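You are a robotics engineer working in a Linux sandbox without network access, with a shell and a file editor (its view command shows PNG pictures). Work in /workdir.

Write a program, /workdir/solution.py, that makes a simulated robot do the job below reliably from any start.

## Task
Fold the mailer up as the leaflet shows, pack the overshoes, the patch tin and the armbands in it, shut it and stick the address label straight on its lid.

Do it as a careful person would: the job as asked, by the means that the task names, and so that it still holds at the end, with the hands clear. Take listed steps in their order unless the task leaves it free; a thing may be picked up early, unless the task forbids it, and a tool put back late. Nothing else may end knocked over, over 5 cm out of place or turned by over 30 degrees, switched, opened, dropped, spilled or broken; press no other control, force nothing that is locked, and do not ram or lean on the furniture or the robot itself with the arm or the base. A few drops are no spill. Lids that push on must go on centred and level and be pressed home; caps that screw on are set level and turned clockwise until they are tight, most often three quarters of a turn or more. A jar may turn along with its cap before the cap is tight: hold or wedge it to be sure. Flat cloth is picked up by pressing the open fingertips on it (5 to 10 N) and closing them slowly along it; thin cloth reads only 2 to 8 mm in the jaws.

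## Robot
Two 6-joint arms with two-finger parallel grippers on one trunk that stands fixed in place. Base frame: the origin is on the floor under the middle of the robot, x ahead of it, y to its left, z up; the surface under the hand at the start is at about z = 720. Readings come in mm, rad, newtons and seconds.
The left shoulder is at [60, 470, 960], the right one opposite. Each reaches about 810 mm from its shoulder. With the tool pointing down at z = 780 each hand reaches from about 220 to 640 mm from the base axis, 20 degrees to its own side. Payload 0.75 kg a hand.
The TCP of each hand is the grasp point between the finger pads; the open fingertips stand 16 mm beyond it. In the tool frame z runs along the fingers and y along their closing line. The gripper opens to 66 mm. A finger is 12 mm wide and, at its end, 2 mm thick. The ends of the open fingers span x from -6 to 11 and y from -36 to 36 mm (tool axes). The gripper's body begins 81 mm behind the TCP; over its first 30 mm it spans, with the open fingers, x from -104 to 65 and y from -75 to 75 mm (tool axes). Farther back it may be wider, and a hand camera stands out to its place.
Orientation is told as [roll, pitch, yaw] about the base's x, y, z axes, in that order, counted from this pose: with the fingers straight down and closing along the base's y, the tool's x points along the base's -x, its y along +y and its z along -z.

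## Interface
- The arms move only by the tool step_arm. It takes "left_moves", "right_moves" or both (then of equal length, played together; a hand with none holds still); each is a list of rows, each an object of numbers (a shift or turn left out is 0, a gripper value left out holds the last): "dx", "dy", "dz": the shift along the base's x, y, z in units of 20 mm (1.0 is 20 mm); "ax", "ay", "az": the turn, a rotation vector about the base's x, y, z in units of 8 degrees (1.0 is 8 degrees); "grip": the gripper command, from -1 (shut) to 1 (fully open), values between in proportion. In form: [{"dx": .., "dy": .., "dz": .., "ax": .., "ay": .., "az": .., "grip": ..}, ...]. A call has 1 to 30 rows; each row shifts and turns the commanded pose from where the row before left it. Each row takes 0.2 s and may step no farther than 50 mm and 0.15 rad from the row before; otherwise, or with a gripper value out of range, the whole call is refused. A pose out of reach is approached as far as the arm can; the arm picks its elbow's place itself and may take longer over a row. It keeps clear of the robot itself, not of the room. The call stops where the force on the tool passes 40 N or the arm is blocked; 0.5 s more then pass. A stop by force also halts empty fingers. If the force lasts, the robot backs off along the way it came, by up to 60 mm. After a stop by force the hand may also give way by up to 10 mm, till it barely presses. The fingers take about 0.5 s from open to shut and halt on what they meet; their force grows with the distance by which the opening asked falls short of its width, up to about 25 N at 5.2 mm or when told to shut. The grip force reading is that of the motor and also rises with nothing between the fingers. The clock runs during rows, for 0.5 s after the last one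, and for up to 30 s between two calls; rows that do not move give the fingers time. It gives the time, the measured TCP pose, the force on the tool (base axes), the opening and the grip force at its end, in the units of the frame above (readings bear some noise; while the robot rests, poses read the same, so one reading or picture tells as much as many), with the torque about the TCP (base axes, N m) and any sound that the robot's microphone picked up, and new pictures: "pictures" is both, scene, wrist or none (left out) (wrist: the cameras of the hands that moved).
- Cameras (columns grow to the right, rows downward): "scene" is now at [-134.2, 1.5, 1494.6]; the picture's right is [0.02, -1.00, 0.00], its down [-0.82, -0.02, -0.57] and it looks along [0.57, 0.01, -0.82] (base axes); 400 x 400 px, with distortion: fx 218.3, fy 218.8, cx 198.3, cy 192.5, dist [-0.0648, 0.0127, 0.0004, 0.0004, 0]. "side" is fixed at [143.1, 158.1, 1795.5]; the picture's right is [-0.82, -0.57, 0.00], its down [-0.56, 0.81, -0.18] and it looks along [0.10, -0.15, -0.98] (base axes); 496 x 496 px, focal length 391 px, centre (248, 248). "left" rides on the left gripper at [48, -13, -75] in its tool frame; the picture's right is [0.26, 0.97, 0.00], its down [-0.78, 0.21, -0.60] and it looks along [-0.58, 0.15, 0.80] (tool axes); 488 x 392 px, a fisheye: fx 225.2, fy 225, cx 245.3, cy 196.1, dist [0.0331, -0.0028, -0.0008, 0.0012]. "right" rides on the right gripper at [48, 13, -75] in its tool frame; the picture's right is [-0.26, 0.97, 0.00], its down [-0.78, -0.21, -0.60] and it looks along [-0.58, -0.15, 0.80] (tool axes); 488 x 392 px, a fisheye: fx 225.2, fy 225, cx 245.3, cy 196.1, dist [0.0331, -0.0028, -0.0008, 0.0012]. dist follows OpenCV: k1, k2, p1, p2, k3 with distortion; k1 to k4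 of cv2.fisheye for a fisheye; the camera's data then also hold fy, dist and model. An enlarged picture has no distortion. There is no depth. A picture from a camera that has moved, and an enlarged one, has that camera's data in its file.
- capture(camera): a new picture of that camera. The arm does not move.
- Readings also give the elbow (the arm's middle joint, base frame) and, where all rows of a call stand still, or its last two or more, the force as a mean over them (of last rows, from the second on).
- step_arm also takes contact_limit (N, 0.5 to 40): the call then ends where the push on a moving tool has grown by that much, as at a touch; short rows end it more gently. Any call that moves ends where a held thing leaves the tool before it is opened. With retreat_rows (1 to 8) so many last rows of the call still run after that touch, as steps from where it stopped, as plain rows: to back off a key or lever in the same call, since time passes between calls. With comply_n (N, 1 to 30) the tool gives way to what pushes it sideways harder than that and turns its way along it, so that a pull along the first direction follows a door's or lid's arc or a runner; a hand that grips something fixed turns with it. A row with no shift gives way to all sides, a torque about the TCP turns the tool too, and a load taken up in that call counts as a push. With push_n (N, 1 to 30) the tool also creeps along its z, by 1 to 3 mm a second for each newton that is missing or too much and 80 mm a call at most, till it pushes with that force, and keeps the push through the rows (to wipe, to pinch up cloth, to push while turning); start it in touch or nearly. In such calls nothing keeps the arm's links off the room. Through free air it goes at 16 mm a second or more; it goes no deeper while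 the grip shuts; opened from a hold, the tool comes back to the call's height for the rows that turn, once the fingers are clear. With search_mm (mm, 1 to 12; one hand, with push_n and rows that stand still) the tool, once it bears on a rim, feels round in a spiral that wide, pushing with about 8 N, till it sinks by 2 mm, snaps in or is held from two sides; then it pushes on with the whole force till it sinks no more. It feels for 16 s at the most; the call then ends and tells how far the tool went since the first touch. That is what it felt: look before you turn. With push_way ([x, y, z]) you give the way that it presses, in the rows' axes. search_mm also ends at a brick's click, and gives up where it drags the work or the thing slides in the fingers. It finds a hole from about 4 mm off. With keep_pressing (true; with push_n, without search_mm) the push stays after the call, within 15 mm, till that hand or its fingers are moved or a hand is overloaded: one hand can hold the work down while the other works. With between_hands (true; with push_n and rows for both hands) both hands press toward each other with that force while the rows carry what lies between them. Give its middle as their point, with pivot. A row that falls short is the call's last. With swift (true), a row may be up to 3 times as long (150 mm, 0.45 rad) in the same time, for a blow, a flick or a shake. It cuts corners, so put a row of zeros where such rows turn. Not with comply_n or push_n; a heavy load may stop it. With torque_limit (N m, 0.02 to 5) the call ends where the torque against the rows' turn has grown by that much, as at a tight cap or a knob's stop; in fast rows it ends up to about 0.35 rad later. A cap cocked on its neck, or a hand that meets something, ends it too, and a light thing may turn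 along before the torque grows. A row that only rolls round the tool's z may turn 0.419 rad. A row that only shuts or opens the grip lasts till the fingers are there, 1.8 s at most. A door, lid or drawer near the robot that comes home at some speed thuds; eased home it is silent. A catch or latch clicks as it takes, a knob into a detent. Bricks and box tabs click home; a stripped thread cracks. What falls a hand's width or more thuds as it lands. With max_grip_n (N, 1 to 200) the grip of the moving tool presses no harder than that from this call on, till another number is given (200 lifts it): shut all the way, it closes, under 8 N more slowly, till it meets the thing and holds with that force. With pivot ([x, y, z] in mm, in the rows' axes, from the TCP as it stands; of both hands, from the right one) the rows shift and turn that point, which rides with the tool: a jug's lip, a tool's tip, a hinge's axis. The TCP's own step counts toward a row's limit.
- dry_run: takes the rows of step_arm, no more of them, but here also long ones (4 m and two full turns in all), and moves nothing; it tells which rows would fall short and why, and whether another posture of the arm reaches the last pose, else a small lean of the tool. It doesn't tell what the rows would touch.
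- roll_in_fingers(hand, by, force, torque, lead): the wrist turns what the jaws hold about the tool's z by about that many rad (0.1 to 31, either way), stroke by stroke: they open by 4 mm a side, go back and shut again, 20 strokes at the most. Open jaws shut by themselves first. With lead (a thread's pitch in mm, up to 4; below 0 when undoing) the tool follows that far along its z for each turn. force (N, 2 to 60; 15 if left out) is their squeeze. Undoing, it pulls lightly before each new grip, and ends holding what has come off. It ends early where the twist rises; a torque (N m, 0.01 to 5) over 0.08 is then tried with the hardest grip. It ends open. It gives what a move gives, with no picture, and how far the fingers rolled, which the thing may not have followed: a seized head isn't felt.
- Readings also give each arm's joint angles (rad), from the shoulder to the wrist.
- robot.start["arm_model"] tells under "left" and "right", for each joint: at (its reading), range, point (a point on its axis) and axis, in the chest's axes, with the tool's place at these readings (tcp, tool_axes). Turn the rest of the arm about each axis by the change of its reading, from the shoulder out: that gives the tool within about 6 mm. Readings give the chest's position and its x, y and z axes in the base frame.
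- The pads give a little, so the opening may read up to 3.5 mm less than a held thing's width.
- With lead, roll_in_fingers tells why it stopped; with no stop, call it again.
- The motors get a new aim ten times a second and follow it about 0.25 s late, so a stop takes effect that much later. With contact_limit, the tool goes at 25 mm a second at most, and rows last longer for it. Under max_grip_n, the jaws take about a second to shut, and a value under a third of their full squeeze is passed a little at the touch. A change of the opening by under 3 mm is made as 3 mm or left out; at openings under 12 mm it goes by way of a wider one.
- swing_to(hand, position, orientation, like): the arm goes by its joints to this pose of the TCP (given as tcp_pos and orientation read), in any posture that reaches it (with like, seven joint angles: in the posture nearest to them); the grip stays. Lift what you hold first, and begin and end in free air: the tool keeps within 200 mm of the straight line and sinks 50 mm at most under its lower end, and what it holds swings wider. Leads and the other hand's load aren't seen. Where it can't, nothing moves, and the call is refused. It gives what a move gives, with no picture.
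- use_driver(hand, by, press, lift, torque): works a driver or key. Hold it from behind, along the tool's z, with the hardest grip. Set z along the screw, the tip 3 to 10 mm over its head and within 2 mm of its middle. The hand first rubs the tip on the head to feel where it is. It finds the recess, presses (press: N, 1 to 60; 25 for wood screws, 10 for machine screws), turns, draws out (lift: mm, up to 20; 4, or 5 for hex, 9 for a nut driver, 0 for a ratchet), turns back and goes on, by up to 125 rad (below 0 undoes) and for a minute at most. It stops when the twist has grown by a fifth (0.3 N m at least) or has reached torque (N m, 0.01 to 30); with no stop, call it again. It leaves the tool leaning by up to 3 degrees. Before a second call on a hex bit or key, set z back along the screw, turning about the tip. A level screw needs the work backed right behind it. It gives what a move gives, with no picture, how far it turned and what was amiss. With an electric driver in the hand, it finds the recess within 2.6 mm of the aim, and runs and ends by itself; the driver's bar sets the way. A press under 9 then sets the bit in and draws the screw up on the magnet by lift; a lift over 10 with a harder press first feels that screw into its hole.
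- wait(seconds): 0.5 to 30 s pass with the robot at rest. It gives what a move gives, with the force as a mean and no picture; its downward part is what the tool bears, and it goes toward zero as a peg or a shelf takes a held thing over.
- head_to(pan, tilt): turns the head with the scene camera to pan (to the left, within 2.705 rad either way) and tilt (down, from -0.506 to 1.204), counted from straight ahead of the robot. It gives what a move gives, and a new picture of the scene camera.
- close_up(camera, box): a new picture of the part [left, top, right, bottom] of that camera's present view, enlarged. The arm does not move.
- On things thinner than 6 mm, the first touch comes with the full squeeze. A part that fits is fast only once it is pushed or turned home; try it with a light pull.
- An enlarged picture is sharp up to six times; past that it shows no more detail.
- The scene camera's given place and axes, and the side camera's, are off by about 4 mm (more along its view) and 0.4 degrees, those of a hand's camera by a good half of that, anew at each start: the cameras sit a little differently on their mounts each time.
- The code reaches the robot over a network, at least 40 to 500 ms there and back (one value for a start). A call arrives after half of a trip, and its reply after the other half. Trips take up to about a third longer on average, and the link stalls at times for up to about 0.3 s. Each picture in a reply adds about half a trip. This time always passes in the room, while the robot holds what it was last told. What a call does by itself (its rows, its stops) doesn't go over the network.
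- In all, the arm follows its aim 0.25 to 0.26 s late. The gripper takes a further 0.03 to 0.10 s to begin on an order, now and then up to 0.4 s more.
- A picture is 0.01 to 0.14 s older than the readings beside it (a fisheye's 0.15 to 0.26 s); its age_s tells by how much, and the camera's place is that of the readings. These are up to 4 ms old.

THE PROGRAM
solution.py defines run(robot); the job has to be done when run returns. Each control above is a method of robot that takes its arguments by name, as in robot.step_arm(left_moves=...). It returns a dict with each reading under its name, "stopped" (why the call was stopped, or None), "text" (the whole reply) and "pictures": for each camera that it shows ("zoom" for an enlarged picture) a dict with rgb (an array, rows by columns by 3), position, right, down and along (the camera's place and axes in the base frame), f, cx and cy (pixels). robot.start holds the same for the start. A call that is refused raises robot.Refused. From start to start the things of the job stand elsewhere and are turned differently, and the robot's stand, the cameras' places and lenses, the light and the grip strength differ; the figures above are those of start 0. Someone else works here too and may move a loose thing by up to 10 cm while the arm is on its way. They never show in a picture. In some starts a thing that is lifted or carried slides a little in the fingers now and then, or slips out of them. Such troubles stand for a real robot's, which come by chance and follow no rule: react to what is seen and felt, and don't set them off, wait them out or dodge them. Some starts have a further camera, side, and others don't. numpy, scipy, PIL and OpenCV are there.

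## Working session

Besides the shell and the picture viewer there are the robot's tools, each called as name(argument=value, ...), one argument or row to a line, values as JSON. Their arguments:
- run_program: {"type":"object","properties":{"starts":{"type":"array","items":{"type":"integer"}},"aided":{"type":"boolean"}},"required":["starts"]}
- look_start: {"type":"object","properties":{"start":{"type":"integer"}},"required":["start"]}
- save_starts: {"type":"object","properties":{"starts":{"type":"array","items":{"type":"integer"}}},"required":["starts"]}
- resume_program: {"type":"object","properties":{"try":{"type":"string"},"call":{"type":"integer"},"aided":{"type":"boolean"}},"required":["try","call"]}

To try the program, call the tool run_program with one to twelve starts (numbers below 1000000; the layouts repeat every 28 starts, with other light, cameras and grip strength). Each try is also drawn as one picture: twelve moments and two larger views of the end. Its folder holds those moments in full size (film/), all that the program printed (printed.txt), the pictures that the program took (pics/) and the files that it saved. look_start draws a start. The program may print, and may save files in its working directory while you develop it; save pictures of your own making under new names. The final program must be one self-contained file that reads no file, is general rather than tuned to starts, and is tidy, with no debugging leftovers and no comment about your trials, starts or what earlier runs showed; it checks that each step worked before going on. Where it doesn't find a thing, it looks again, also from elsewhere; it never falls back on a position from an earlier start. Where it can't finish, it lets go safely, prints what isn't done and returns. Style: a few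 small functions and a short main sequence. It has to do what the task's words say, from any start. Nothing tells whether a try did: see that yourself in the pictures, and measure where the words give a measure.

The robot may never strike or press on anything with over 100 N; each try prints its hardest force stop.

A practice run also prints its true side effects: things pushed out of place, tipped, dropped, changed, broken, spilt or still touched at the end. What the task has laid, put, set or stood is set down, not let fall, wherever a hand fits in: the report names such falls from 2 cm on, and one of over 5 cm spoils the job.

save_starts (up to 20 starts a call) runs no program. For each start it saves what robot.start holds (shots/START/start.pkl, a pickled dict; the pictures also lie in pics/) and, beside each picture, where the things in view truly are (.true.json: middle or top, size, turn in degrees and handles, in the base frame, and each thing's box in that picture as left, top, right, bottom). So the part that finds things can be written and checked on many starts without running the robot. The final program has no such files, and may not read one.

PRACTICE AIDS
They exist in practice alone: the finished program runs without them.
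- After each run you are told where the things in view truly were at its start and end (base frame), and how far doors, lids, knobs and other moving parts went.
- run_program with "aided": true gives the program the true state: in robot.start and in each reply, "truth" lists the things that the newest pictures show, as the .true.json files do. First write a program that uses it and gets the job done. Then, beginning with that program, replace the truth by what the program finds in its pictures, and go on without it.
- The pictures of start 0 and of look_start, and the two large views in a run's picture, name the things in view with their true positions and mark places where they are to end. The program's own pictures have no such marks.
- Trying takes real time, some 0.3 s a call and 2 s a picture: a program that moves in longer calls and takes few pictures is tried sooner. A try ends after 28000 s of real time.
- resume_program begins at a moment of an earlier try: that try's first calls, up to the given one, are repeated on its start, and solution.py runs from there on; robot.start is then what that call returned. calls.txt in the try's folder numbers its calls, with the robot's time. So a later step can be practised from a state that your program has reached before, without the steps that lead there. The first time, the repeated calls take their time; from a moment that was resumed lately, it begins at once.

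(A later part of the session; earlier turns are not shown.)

```bash
cd /workdir && ls && wc -l src/*.py old_e_fold_A.py tools/*
```

```text
old_e_fold_A.py
pics
runs
shots
solution.py
src
start0
tools
   96 src/a_kin.py
  211 src/b_ctl.py
  285 src/c_vis.py
  195 src/d_box.py
  161 src/dev.py
  101 src/e_fold.py
   16 src/exp.py
   70 src/f_sides.py
  230 old_e_fold_A.py
   42 tools/fake.py
    1 tools/last.sh
   26 tools/layouts.py
   81 tools/lib0.py
    1 tools/mk.sh
   14 tools/mont.py
  175 tools/plan.py
   31 tools/stiff.py
   15 tools/trace.py
    6 tools/truth.py
   87 tools/vis0.py
 1844 total
```

```bash
cd /workdir && cat src/a_kin.py src/b_ctl.py
```

```text
import cv2
import numpy as np
from scipy.ndimage import map_coordinates
from scipy.optimize import least_squares
from scipy.spatial.transform import Rotation

# ---------------------------------------------------------------- kinematics

SIDE = {"right": 1, "left": -1}
DOWN = np.diag([-1.0, 1.0, -1.0])                       # tool axes with the fingers straight down
FLANGE = np.array([[0, 0, 1], [0, 1, 0], [-1, 0, 0.0]])  # tool axes in the last link's axes
TIP = np.array([3.8, 0.0, 16.0])                        # middle of the fingers' ends, from the TCP
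HAND = 199.7                                            # wrist to TCP
LIMITS = np.array([[-3.0, -1.75, 0.7, -2.93, 0.2, -2.93], [3.0, 1.18, 3.05, 2.93, 2.14, 2.93]])
FRICTION = np.radians([0.18, 1.08, 0.56, 0.25, 0.25, 0.2])  # how far each joint trails its command
STIFFNESS = 1000.0 * np.array([130, 280, 440, 120, 150, 30])   # of the joints, N mm per rad
TABLE = 720.0


class Trouble(Exception):
    """A step could not be done."""


class Slipped(Trouble):
    """A move ended because something left the fingers."""


def vec(*a):
    return np.array(a, float)


def unit(v):
    return v / (np.linalg.norm(v, axis=-1, keepdims=True) + 1e-12)


def rot_x(a):
    c, s = np.cos(a), np.sin(a)
    return np.array([[1, 0, 0], [0, c, -s], [0, s, c]])


def rot_y(a):
    c, s = np.cos(a), np.sin(a)
    return np.array([[c, 0, s], [0, 1, 0], [-s, 0, c]])


def rot_z(a):
    c, s = np.cos(a), np.sin(a)
    return np.array([[c, -s, 0], [s, c, 0], [0, 0, 1]])


def turn(w):
    return cv2.Rodrigues(np.asarray(w, float))[0]


def turn_of(R):
    return Rotation.from_matrix(R).as_rotvec()


def tool(toward=0.0, lean=0.0, yaw=None):
    """Tool axes: fingers down, turned by yaw, then leant so that they point toward an azimuth (degrees)."""
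    a = np.radians(toward)
    return turn(np.radians(lean) * vec(np.sin(a), -np.cos(a), 0)) @ rot_z(a if yaw is None else np.radians(yaw)) @ DOWN


def chain(hand, q):
    """TCP, tool axes, and the points and axes of the joints."""
    s = SIDE[hand]
    shoulder = vec(60, -470 * s, 960)
    waist = rot_z(s * q[0])
    elbow = shoulder + waist @ rot_y(q[1]) @ vec(60, 0, 300)
    fore = waist @ rot_y(q[1] + q[2] - np.pi / 2)
    wrist = elbow + 300 * fore[:, 0]
    rolled = fore @ rot_x(s * q[3])
    last = rolled @ rot_y(q[4]) @ rot_x(s * q[5])
    points = np.array([shoulder, shoulder, elbow, wrist, wrist, wrist])
    axes = np.array([s * waist[:, 2], waist[:, 1], waist[:, 1], s * fore[:, 0], rolled[:, 1], s * last[:, 0]])
    return wrist + HAND * last[:, 0], last @ FLANGE, points, axes


def joints_for(hand, tcp, R, near=None):
    """Joint angles for a TCP pose, with the wrist as in 'near' or else bent forward; None if the arm is too short."""
    s = SIDE[hand]
    last = R @ FLANGE.T
    w = tcp - HAND * last[:, 0] - vec(60, -470 * s, 960)
    a, r, upper, bend = np.arctan2(w[1], w[0]), np.hypot(w[0], w[1]), np.hypot(60, 300), np.arctan2(60, 300)
    d = np.hypot(r, w[2])
    if d > upper + 299:
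        return None
    q2 = np.pi / 2 - np.arctan2(w[2], r) - np.arccos((upper**2 + d * d - 300**2) / (2 * upper * d)) - bend
    q3 = np.pi - np.arccos((upper**2 + 300**2 - d * d) / (2 * upper * 300)) + bend
    M = (rot_z(a) @ rot_y(q2 + q3 - np.pi / 2)).T @ last
    both = [vec(s * a, q2, q3, s * np.arctan2(g * M[1, 0], -g * M[2, 0]), g * np.arccos(np.clip(M[0, 0], -1, 1)),
                s * np.arctan2(g * M[0, 1], g * M[0, 2])) for g in (1, -1)]
    return both[0] if near is None else min(both, key=lambda q: np.abs(q - near)[3:].sum())


# ---------------------------------------------------------------- moving the arms

class Arm:
    """One arm: where its fingertips truly are, and what to command so that they get to a goal."""

    def __init__(self, hand, reply):
        self.hand = hand
        self.set_errors(np.zeros(18))
        self.opening = 66.0
        self.q = np.delete(reply[hand + "_joint angles"], 2)
        self.command = (reply[hand + "_tcp_pos"] + vec(0, 0, 4), DOWN)
        self.drift = np.zeros(6)        # what the joints' commands are off by, learned in free motion
        self.bent = np.zeros(6)         # what they are ahead by in order to exert a force
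        self.read(reply)
        self.aim = self.q
        self.goal = self.pose()

    def read(self, reply):
        tcp = np.array(reply[self.hand + "_tcp_pos"])
        R = Rotation.from_euler("xyz", reply[self.hand + "_orientation"]).as_matrix() @ DOWN
        told = np.delete(reply[self.hand + "_joint angles"], 2)
        fine = joints_for(self.hand, tcp, R, told)
        self.q = told if fine is None or np.abs(fine - told).max() > 0.02 else fine
        self.gap = reply[self.hand + "_opening"]
        self.force = np.array(reply[self.hand + "_force"])

    def set_errors(self, errors):
        """Joint offsets, shift and turn of the arm's foot, shift and turn of its camera (mm, degrees)."""
        self.offsets, self.mount = np.radians(errors[:6]), errors[12:]
        self.foot_turn = turn(np.radians(errors[9:12]))
        foot = vec(60, -470 * SIDE[self.hand], 960)
        self.foot_shift = errors[6:9] + foot - self.foot_turn @ foot

    def pose(self, q=None):
        """True place of the fingertips and true tool axes."""
        tcp, R = chain(self.hand, (self.q if q is None else q) + self.offsets)[:2]
        return self.foot_turn @ (tcp + R @ TIP) + self.foot_shift, self.foot_turn @ R

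    def solve(self, p, R, near=None):
        """Joint readings that put the fingertips here, leant a little where the joints ask for it; None if out of reach."""
        back = self.foot_turn.T
        q = joints_for(self.hand, back @ (p - R @ TIP - self.foot_shift), back @ R)
        if q is not None:
            q = q - self.offsets
            if np.all((q > LIMITS[0]) & (q < LIMITS[1])) and (near is None or np.abs(q - near).max() < 1.5):
                return q
        if near is None:
            out = unit((p - vec(60, -470 * SIDE[self.hand], 0)) * [1, 1, 0])
            near = q if q is not None else self.solve(p - 40 * out, R)

        def misfit(q):
            at, axes = self.pose(q)
            return np.r_[at - p, 10 * turn_of(axes @ R.T), 0.3 * (q - near)]

        if near is not None:
            fit = least_squares(misfit, np.clip(near, LIMITS[0] + 1e-3, LIMITS[1] - 1e-3), bounds=LIMITS, x_scale=0.1, max_nfev=25)
            if np.linalg.norm(fit.fun[:3]) < 1 and np.linalg.norm(fit.fun[3:6]) < 5:
                return fit.x

    def joints(self, pose, near=None):
        q = self.solve(*pose[:2], near)
        if q is None:
            raise Trouble(f"the {self.hand} hand cannot reach {pose[0].round()}")
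        return q

    def slack(self):
        """By how much each joint's command leads the joint."""
        told = joints_for(self.hand, *self.command, self.q)
        return np.zeros(6) if told is None else told - self.q - self.drift - self.bent

    def commands(self, path):
        """Command poses for a path of joint angles and fingertip forces: each joint is led by its friction and its load."""
        lead, before, out = np.clip(self.slack(), -FRICTION, FRICTION), self.q + self.bent, []
        for q, force in path:
            tcp, _, points, axes = chain(self.hand, q)
            give = np.cross(axes, tcp - points) / STIFFNESS[:, None]
            self.bent = give @ force
            bias = 5 * (give[:, :2] @ force[:2]) * [1, 0, 1, 1, 1, 1] + [0, force[2] < -1, 0, 0, 0, 0]
            lead = np.clip(lead + 12 * (q + self.bent - before) + bias, -FRICTION, FRICTION)
            before = q + self.bent
            out.append(chain(self.hand, before + lead + self.drift)[:2])
        self.lead, self.aim = lead, path[-1][0]
        return out

    def learn(self):
        """After a free motion: put what is left of the error down to the commands."""
        slack = self.slack()
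        sliding = np.abs(self.lead) > 0.99 * FRICTION
        extra = np.where(sliding, slack - self.lead, slack - np.clip(slack, -FRICTION, FRICTION))
        self.drift += 0.8 * np.clip(extra, -0.03, 0.03)


def load(pose):
    """The force that a pose is to be held with; a pose is a place, tool axes and perhaps a force."""
    return pose[2] if len(pose) > 2 else np.zeros(3)


def between(a, b, t):
    return a[0] + t * (b[0] - a[0]), turn(t * turn_of(b[1] @ a[1].T)) @ a[1], load(a) + t * (load(b) - load(a))


def apart(a, b):
    return np.linalg.norm(np.r_[b[0] - a[0], 1.3 * (load(b) - load(a))]), np.linalg.norm(turn_of(b[1] @ a[1].T))


class Rig:
    """The robot, moved by true fingertip poses."""

    def __init__(self, robot):
        self.robot = robot
        self.arms = {hand: Arm(hand, robot.start) for hand in SIDE}
        self.sounds = []

    def call(self, name, **args):
        reply = getattr(self.robot, name)(**args)
        if "left_tcp_pos" in reply:
            for arm in self.arms.values():
                arm.read(reply)
        return reply

    def play(self, paths, jaws={}):
        """Send joint paths of equal length, one row for each point; jaws gives openings to reach on the way."""
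        poses = {hand: self.arms[hand].commands(path) for hand, path in paths.items()}
        rows = {hand: [] for hand in paths}
        at = {hand: self.arms[hand].command for hand in paths}
        count = len(next(iter(poses.values())))
        for k in range(count):
            for hand, mm in jaws.items():
                self.arms[hand].opening += (mm - self.arms[hand].opening) / (count - k)
            gaps = [apart(at[hand], poses[hand][k]) for hand in paths]
            parts = int(max(max(d / 48, a / 0.145) for d, a in gaps)) + 1
            for hand in paths:
                shift, spin = poses[hand][k][0] - at[hand][0], turn_of(poses[hand][k][1] @ at[hand][1].T)
                values = np.r_[shift / 20 / parts, np.degrees(spin) / 8 / parts, self.arms[hand].opening / 33 - 1]
                rows[hand] += [dict(zip(("dx", "dy", "dz", "ax", "ay", "az", "grip"), values.tolist()))] * parts
                at[hand] = poses[hand][k]
        for k in range(0, len(next(iter(rows.values()))), 30):
            reply = self.call("step_arm", **{hand + "_moves": r[k:k + 30] for hand, r in rows.items()})
            if reply["stopped"] or "out of reach" in reply["text"]:
                for hand in paths:
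                    arm = self.arms[hand]
                    arm.command, arm.goal, arm.aim = chain(hand, arm.q)[:2], arm.pose(), arm.q
                    arm.drift, arm.bent = np.zeros(6), np.zeros(6)
                why = str(reply["stopped"] or "out of reach")
                raise (Slipped if "left the tool" in why else Trouble)("the arm was stopped: " + why)
        for hand in paths:
            self.arms[hand].command = at[hand]
        return reply

    def move(self, step=20.0, free=True, jaws={}, **ways):
        """Move hands along straight lines through fingertip poses; each hand gets equally many."""
        ways = {hand: [self.arms[hand].goal] + (w if isinstance(w, list) else [w]) for hand, w in ways.items()}
        paths = {hand: [] for hand in ways}
        for k in range(1, len(next(iter(ways.values())))):
            gaps = [apart(w[k - 1], w[k]) for w in ways.values()]
            n = int(max(max(d / step, a / min(0.13, step / 100)) for d, a in gaps)) + 1
            t = 0.0
            while t < 0.9999:
                now = {hand: paths[hand][-1][0] if paths[hand] else self.arms[hand].aim for hand in ways}
                for part in (1 / n, 0.5 / n, 0.25 / n):
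                    later = min(1.0, t + part)
                    then = {hand: self.arms[hand].joints(between(w[k - 1], w[k], later), now[hand]) for hand, w in ways.items()}
                    if max(np.abs(then[hand] - now[hand]).max() for hand in ways) < 0.2:
                        break
                t = later
                for hand, w in ways.items():
                    paths[hand].append((then[hand], between(w[k - 1], w[k], t)[2]))
        reply = self.play(paths, jaws)
        for hand, w in ways.items():
            self.arms[hand].goal = w[-1]
            if free is True or (free and hand in free):
                self.arms[hand].learn()
        return reply

    def work(self, step=8.0, jaws={}, **ways):
        """Move hands that are in touch with card, which may come and go between their fingers."""
        for _ in range(4):
            try:
                return self.move(step, False, jaws, **ways)
            except Slipped:
                ways = {hand: w[-1] if isinstance(w, list) else w for hand, w in ways.items()}

    def swing(self, **goals):
        """Move hands through free air by their joints, with the wrist in its usual posture."""
        ends = {hand: self.arms[hand].joints(goal) for hand, goal in goals.items()}
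        n = int(max(np.max(np.abs(q - self.arms[hand].q) / [0.07, 0.07, 0.08, 0.13, 0.13, 0.13])
                    for hand, q in ends.items())) + 1
        self.play({hand: [(q, np.zeros(3)) for q in np.linspace(self.arms[hand].q, end, n + 1)[1:]] for hand, end in ends.items()})
        for hand, goal in goals.items():
            self.arms[hand].goal = goal
            self.arms[hand].learn()

    def miss(self, hand):
        return self.arms[hand].pose()[0] - self.arms[hand].goal[0]

    def settle(self, *hands, within=1.0, tries=4):
        """Correct free hands until they are at their goals."""
        for _ in range(tries):
            off = [hand for hand in hands if np.linalg.norm(self.miss(hand)) > within]
            if not off:
                return
            self.move(**{hand: self.arms[hand].goal for hand in off})

    def grip(self, force=200, **openings):
        """Set the jaws' opening in mm and their greatest force, with the arms at rest."""
        for hand, mm in openings.items():
            self.arms[hand].opening = float(np.clip(mm, 0, 66))
        return self.call("step_arm", **{hand + "_moves": [{"grip": self.arms[hand].opening / 33 - 1}] * 2
                                        for hand in openings}, max_grip_n=force)
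```

```bash
cd /workdir && cat src/d_box.py src/e_fold.py src/f_sides.py
```

```text
# ---------------------------------------------------------------- the mailer's panels

MID = 1.5       # height of the card's middle above the table


def both_halves(half):
    return half + [(-u, v) for u, v in half[::-1]]


def make_panels():
    """Each panel: its parent, a point on its crease, the crease's axis, and its outline as it lies flat."""
    panels = {
        "base": (None, (0, 0), (1, 0), both_halves([(93.3, -54), (93.3, 54)])),
        "front": ("base", (0, -54), (-1, 0), both_halves([(5.2, -107.1), (9.1, -111.1), (11.2, -116.7), (90, -116.7), (90, -54)])),
        "back": ("base", (0, 54), (1, 0), both_halves([(90, 54), (90, 117)])),
        "lid": ("back", (0, 117), (1, 0), both_halves([(82.3, 117), (82.3, 221.5)])),
        "flap": ("lid", (0, 221.5), (1, 0), both_halves([(77.2, 221.5), (77.1, 256.7), (75.6, 263.9), (71.7, 270.1), (64, 276), (55.8, 277.8)]))}
    ear = [(90, 57), (135.5, 57), (139.3, 61.1), (139.3, 98.7), (114.8, 113), (90, 114.7)]
    sides = {
        "front ear": ("front", 90, [(u, -v) for u, v in ear]),
        "back ear": ("back", 90, ear),
        "wing": ("lid", 82.3, [(82.3, 119), (90.5, 120.6), (99.4, 124.3), (108, 130), (118.2, 139.8), (127.6, 151.5), (135.6, 164),
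                               (135.5, 195.5), (82.3, 214.7)]),
        "outer": ("base", 93.3, [(93.3, -55.4), (156.6, -55.4), (156.6, 55.4), (93.3, 55.4)]),
        "top": ("outer", 156.6, [(156.6, -51.2), (163.2, -51), (163.2, 51), (156.6, 51.2)]),
        "inner": ("top", 163.2, [(163.2, -51), (223.5, -48), (223.5, 48), (163.2, 51)])}
    for hand, s in SIDE.items():
        for name, (parent, u, outline) in sides.items():
            panels[f"{hand} {name}"] = (parent if parent in panels else f"{hand} {parent}", (s * u, 0), (0, -s),
                                        [(s * a, b) for a, b in outline])
    return panels


PANELS = make_panels()


def panel_poses(place, angles):
    """For each panel, the frame that takes its flat coordinates (w = 0 on the card's middle) into the room."""
    poses = {"base": (place[0] + place[1] @ vec(0, 0, MID), place[1])}
    for name, (parent, point, axis, _) in PANELS.items():
        if parent:
            p, R = poses[parent]
            fold = turn(np.radians(angles.get(name, 0.0)) * vec(*axis, 0))
            poses[name] = p + R @ (vec(*point, 0) - fold @ vec(*point, 0)), R @ fold
    return poses


MIRROR = np.diag([1.0, -1.0, 1.0])
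OTHER = {"left": "right", "right": "left"}


def spot(rig, hand, point, aim, finger=0, opening=None):
    """Fingertip pose at a point of the mailer, told as for the right hand and mirrored for the left.

    aim is as for tool(), with the lid's direction as azimuth 0; finger (1 or -1) puts that finger's inner edge there."""
    s, (at, B) = SIDE[hand], place_of(*rig.blank)
    R = aim if np.ndim(aim) == 2 else tool(*aim)
    R = rot_z(np.radians(rig.blank[2] + 90)) @ (R if s == 1 else MIRROR @ R @ MIRROR)
    opening = rig.arms[hand].opening if opening is None else opening
    return at + B @ (vec(*point) * [s, 1, 1]) - R[:, 1] * s * finger * opening / 2, R


def arc(radius, angle, behind=0.0):
    """Distance from a crease and height of a point on a panel that has been raised by an angle."""
    a = np.radians(angle)
    return radius * np.cos(a) + behind * np.sin(a), MID + radius * np.sin(a) - behind * np.cos(a)


def on_panel(name, angles, u, v, w=0.0):
    """Point of a right-hand panel in the mailer's frame, and the panel's turn in the axes of an aim."""
    p, R = panel_poses(place_of(0, 0, 0, 0), angles)[name]
    return p + R @ vec(u, v, w), rot_z(-np.pi / 2) @ R @ rot_z(np.pi / 2)


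def shifted(pose, by):
    return pose[0] + by, pose[1]


def pushing(pose, force):
    return pose[0], pose[1], force


def pressing(pose, newtons):
    return pushing(pose, vec(0, 0, -newtons))


def touching(rig, hand, u, v, aim):
    """Pose of shut fingertips that rest on the flat card."""
    p, R = spot(rig, hand, (u, v, 3), aim)
    return p + [0, 0, 5 * abs(R[2, 0]) + 2.5 * abs(R[2, 1])], R


def press(rig, newtons, **poses):
    """Come down on these poses from above and press."""
    rig.move(**{hand: [shifted(pose, vec(0, 0, z)) for z in (22, 5)] for hand, pose in poses.items()})
    rig.move(step=6, free=False, **{hand: [pressing(pose, 2), pressing(pose, newtons)] for hand, pose in poses.items()})


def backed(pose, mm):
    return shifted(pose, -mm * pose[1][:, 2])


def leave(rig, hand, back=0.0, up=0.0):
    """Draw a hand back along its fingers and upward, and take it aside."""
    rig.move(step=15, **{hand: shifted(backed(rig.arms[hand].pose(), back), vec(0, 0, up))})
    rig.swing(**{hand: spot(rig, hand, (265, -40, 200), (0, 0, 60))})


def hold(rig, hand, u, v, aim, newtons=12.0):
    """Press the card to the table with shut fingertips."""
    pose = touching(rig, hand, u, v, aim)
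    rig.grip(**{hand: 0})
    rig.swing(**{hand: shifted(backed(pose, 50), vec(0, 0, 70))})
    press(rig, newtons, **{hand: pose})


def room(rig, place, outline):
    """How far an outline in the mailer's frame stays from the other things on the table."""
    at, B = place_of(*place)
    points = outline @ B[:2, :2].T + at[:2]
    gaps = []
    for x, y, yaw, length, width in rig.obstacles.values():
        off = np.abs((points - [x, y]) @ rot_z(np.radians(yaw))[:2, :2]) - [length / 2, width / 2]
        gaps.append((np.linalg.norm(np.maximum(off, 0), axis=1) + np.minimum(off.max(1), 0)).min())
    return min(gaps)


def best_place(rig, wish, reach, outline):
    """The place near a wished one that leaves an outline most room."""
    def worth(place):
        off = np.abs(place - wish)
        return min(room(rig, place, outline), 30) - 0.25 * off[0] - 0.04 * off[1] - 0.6 * off[2]
    return max((wish + [x, y, yaw] for x in range(reach[0], reach[1] + 1, 6) for y in range(-160, 200, 4) for yaw in (-6, -3, 0, 3, 6)), key=worth)


def firm_point(rig, hand):
    """A point of the flat blank on a hand's own side, well away from its cuts."""
    def depth(point):
        return min(14, max(cv2.pointPolygonTest(np.float32(panel[3]), tuple(point), True) for panel in PANELS.values()))
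    B = place_of(*rig.blank)[1]
    return max(((B.T @ vec(x, -y * SIDE[hand], 0))[:2] for y in (105, 115, 90, 125, 80) for x in (75, 85, 95, 65)), key=depth)


def drag(rig, goal, points, outline):
    """Slide the mailer to a place with the shut fingertips of both hands, set on these points of it."""
    def tips(place):
        at, B = place_of(*place)
        return {hand: (at + B @ vec(*points[hand], 3), tool(0, 0, -90 * s)) for hand, s in SIDE.items()}

    def route(by):
        return np.vstack([np.linspace(rig.blank, by, 5)[1:], np.linspace(by, goal, 5)[1:]])

    middle = (rig.blank + goal) / 2
    turns = (rig.blank[2], middle[2], goal[2])
    by = max((vec(middle[0] + x, middle[1] + y, yaw) for x in (-30, -15, 0, 15, 30) for y in range(-45, 46, 15) for yaw in turns),
             key=lambda by: np.mean([min(room(rig, place, outline), 15) for place in route(by)]) - 0.01 * np.abs(by - middle).sum())
    note('route', goal, [round(room(rig, place, outline)) for place in route(by)])
    rig.grip(left=0, right=0)
    start = tips(rig.blank)
    rig.swing(**{hand: shifted(pose, vec(0, 0, 100)) for hand, pose in start.items()})
    press(rig, 5, **start)
    first = {hand: rig.arms[hand].pose()[0] - start[hand][0] for hand in SIDE}
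    way = [tips(place) for place in route(by)]
    rig.move(step=8, free=False, **{hand: [pressing(w[hand], 5) for w in way] for hand in SIDE})
    for _ in range(2):
        lag = {hand: (way[-1][hand][0] + first[hand] - rig.arms[hand].pose()[0]) * [1, 1, 0] for hand in SIDE}
        if max(np.linalg.norm(d) for d in lag.values()) > 3:
            rig.move(step=5, free=False, **{hand: pressing(shifted(rig.arms[hand].goal, lag[hand]), 5) for hand in SIDE})
    rig.move(step=10, **{hand: [shifted(rig.arms[hand].pose(), vec(0, 0, z)) for z in (3, 100)] for hand in SIDE})
    rig.blank = np.array(goal, float)


def lift(rig, hand, height=40.0):
    """Raise a hand straight up from where it is."""
    rig.move(step=10, **{hand: shifted(rig.arms[hand].pose(), vec(0, 0, height))})


def pry(rig, hand, point, radius, aim, upto=40, force=7.0):
    """Raise a flat panel by pushing its edge toward the other hand. point(d, z) lies d from the crease at height z."""
    def at(d, z):
        return spot(rig, hand, point(d, z), aim, -1)

    arm = rig.arms[hand]
    push = force * unit((rig.arms[OTHER[hand]].pose()[0] - at(radius, 0)[0]) * [1, 1, 0])
    rig.move(**{hand: [at(radius + 7, 30), at(radius + 7, 6)]})
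    unloaded, edge = arm.gap, at(radius - 1, 0)
    rig.move(step=3, free=False, **{hand: [pressing(at(radius + 7, 0), 1.2), pressing(edge, 1.2),
                                           pushing(edge, push - [0, 0, 1.2]), pushing(edge, push)]})
    for radius in np.arange(radius - 1, radius - 9, -1.5):
        if arm.gap - unloaded > 0.8:
            break
        rig.move(free=False, **{hand: pushing(at(radius - 1.5, 0), push)})
    note('push', where(rig, hand, -1), round(arm.gap - unloaded, 1), radius)
    rig.move(step=2, free=False, **{hand: [pushing(at(*arc(radius, angle, 1.5)), push) for angle in (5, 10)]})
    rig.move(step=4, free=False, **{hand: [pushing(at(*arc(radius, angle, 2)), push) for angle in range(16, upto + 1, 8)]})
# ---------------------------------------------------------------- folding

FLAT = rim(CUT, 8.0)[0][:, :2]


def lay_straight(rig):
    """Turn the flat blank to face the robot, with room for a finger beside its left end."""
    goal = best_place(rig, vec(305, 0, -90), (-24, 24), np.vstack([FLAT, [(-250, -12), (-250, 12), (-185, 165), (-185, 195)]]))
    drag(rig, goal, {hand: firm_point(rig, hand) for hand in SIDE}, FLAT)


def move_ahead(rig):
    """Slide the mailer away from the robot's deck, so that the hands can get at its front."""
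    goal = best_place(rig, vec(368, 0, -90), (0, 6), FLAT[np.abs(FLAT[:, 1]) < 120])
    drag(rig, goal, {hand: (125 * s, 0) for hand, s in SIDE.items()}, FLAT[np.abs(FLAT[:, 1]) < 120])


WAY = {"back": 1, "front": -1}


def crease_ear(rig, hand, wall):
    """Pry a flat ear up and fold it so far over that it stays standing."""
    v = 82 * WAY[wall]

    def at(d, z, lean, opening):
        return spot(rig, hand, (90 + d, v, z), (90, lean, 0), -1, opening)

    rig.grip(**{hand: 60})
    rig.swing(**{hand: at(57, 90, 12, 60)})
    hold(rig, OTHER[hand], 25, v, (90, 25, 0))
    look(rig)
    pry(rig, hand, lambda d, z: (90 + d, v, z), 49.3, (90, 12, 0), upto=48)
    rep(rig,'pried',hand,-1)
    rig.move(step=6, free=False, **{hand: [at(*arc(42, 68, 2), 12, 60), at(*arc(38, 90, 2), 14, 60)]})
    rig.move(step=6, free=False, jaws={hand: 26}, **{hand: [at(*arc(38, 90 + 21 * k, 2), 14 + 6 * k, 60 - 11.3 * k) for k in (1, 2, 3)]})
    rig.call("wait", seconds=3)
    rep(rig,'over',hand,-1)
    rig.move(step=12, **{hand: [at(-15, 45, 30, 26), at(10, 65, 25, 26), at(40, 100, 15, 26)]})
    rig.angles[f"{hand} {wall} ear"] = 85
    lift(rig, OTHER[hand], 70)


def on_ear(rig, hand, wall, angle, grasp, lean):
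    """Pose of fingertips round a wall's standing ear; grasp is their distance from the wall's and the ear's crease."""
    ear = f"right {wall} ear"
    point = on_panel(ear, {wall: angle, ear: 85}, 90 + grasp[1], (54 + grasp[0]) * WAY[wall])[0]
    return spot(rig, hand, point, tool(0, lean, 0) @ DOWN @ tool(90, 5, 0))


def take_ear(rig, hand, pose):
    rig.grip(**{hand: 44})
    rig.swing(**{hand: backed(pose, 70)})
    rig.move(**{hand: pose})
    rig.grip(**{hand: 0})
    rep(rig,'pinched',hand)


def turn_wall(rig, hand, wall):
    """Pinch a wall's standing ear and turn the hand with it about the wall's crease."""
    first = rig.angles.get(wall, 0.0)
    grasp, end, span = ((25, 25), 42, 58) if wall == "back" else ((12, 38), -22, 42)
    turned = min(88, first + span)
    last = 92 if turned > 55 and wall == "front" else turned

    def at(angle):
        pose = on_ear(rig, hand, wall, angle, grasp, end - WAY[wall] * max(0, turned - angle))
        return pressing(pose, np.interp(angle, [turned - 10, turned], [3, 3 if last == turned else 14]))

    take_ear(rig, hand, at(first)[:2])
    rig.move(step=5, free=False, **{hand: [at(angle) for angle in np.linspace(first, last, 10)]})
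    rep(rig,'turned',hand)
    rig.call("wait", seconds=8)
    rig.move(step=8, free=False, **{hand: pressing(at(last - 15), 3)})
    rig.grip(**{hand: 30})
    rig.angles[wall] = 0.53 * last
    rig.move(**{hand: backed(at(last - 15), 70)})
    look(rig)


def raise_wall(rig, wall):
    hand = "left" if rig.blank[1] > 0 else "right"
    leave(rig, OTHER[hand])
    look(rig)
    turn_wall(rig, hand, wall)


def take_front_wall(rig):
    """Straddle the front wall and shut the jaws, so that they stand it upright and hold the mailer by it."""
    def at(v, z, opening):
        return spot(rig, "right", (30, v, z), (90, 14, -90), 1, opening)

    rig.grip(right=66)
    rig.swing(right=at(-40, 110, 66))
    rig.move(right=[at(-40, 60, 66), at(-42, 12, 66)])
    rig.move(step=5, free=False, right=pressing(at(-44, 4, 66), 4))
    rig.move(step=3, free=False, jaws={"right": 12}, right=pressing(at(-49, 4, 12), 4))
    rep(rig,'up','right',1)
    rig.grip(right=0)
    rig.move(step=5, free=False, right=pressing(at(-52.5, 4, 3), 10))
    rig.angles["front"] = 90
    rep(rig,'taken','right')


def crease_side(rig, hand):
    """Pry the end of a side off the table and fold it so far over that it stays standing."""
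    def at(d, z, lean, opening):
        return spot(rig, hand, (161 + d, 0, z), (90, lean, 0), -1, opening)

    rig.grip(**{hand: 60})
    rig.swing(**{hand: at(70, 110, 12, 60)})
    look(rig)
    pry(rig, hand, lambda d, z: (160 + d, 0, z), 63.5, (90, 12, 0), upto=48)
    rep(rig,'pried',hand,-1)
    rig.move(step=6, free=False, **{hand: [at(*arc(54, 68, 2), 12, 60), at(*arc(48, 90, 2), 14, 60)]})
    rep(rig,'90',hand,-1)
    rig.move(step=6, free=False, jaws={hand: 26}, **{hand: [at(*arc(48, 90 + 21 * k, 2), 14 + 6 * k, 60 - 11.3 * k) for k in (1, 2, 3)]})
    rig.call("wait", seconds=3)
    rep(rig,'over',hand,-1)
    rig.move(step=12, **{hand: [at(-20, 55, 30, 26), at(10, 80, 25, 26), at(40, 110, 15, 26)]})
    rig.angles.update({hand + " top": 0, hand + " inner": 85})


def raise_side(rig, hand):
    """Pinch a side's standing inner wall and draw the outer wall up by it."""
    def at(outer, tilt):
        angles = {"right outer": outer, "right top": 5, "right inner": tilt - outer - 5}
        return spot(rig, hand, on_panel("right inner", angles, 163.2 + 44, -5)[0], tool(90, 90 - tilt, 180))

    rig.grip(**{hand: 44})
    rig.swing(**{hand: backed(at(0, 85), 60)})
    rig.move(**{hand: at(0, 85)})
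    rig.grip(**{hand: 0})
    rep(rig,'pinched',hand)
    for outer in (30, 60, 90):
        rig.move(step=6, free=False, **{hand: [at(a, 85 + a / 3.5) for a in (outer - 20, outer - 10, outer)]})
        rep(rig,outer,hand)
    rig.call("wait", seconds=4)
    rig.move(step=8, free=False, **{hand: [at(a, 85 + a / 3.5) for a in (75, 62)]})
    rig.grip(**{hand: 44})
    rig.move(**{hand: backed(at(62, 100), 45)})
    look(rig)


def on_side(rig, hand, outer, roll, radius, off, lean, opening, lower=0):
    """Pose with the inner fingertip at the underside of a side's inner wall."""
    top = max(0, roll - 90)
    angles = {"right outer": outer, "right top": top, "right inner": roll - top}
    point = on_panel("right inner", angles, 163.2 + radius, -8, -off)[0] + vec(0.35, 0, -1) * lower
    return spot(rig, hand, point, tool(0, 9, 0) @ DOWN @ tool(90, lean, 180), -1, opening)


def roll_side(rig, hand):
    """Stand an outer wall up, roll the inner wall over the ears, and pinch the two until the tabs click."""
    def go(opening, *way, step=8):
        rig.work(step=step, jaws={hand: opening}, **{hand: [on_side(rig, hand, *w) for w in way]})
        rep(rig,str(way[-1][:2]),hand,-1)

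    start = on_side(rig, hand, 50, 45, 38, 20, 15, 66)
    rig.grip(**{hand: 66})
    rig.move(**{hand: [shifted(start, vec(0, 0, 50)), start]})
    go(66, (60, 58, 38, 3, 15, 66), (75, 65, 40, 3, 15, 66))
    go(66, (90, 75, 42, 2, 12, 66))
    go(66, (92, 100, 43, 2, 10, 66))
    go(66, (92, 120, 43, 2, 6, 66))
    go(46, (92, 138, 43, 2, 3, 46), step=4)
    go(32, (91, 155, 44, 2, 0, 32), step=4)
    checkpoint(rig,'loose')
    go(20, (90, 167, 44, 2, 0, 20), step=3)
    go(8, (90, 180, 44, 2, 0, 8), step=3)
    rig.grip(**{hand: 0})
    rep(rig,'pinched',hand,-1)
```

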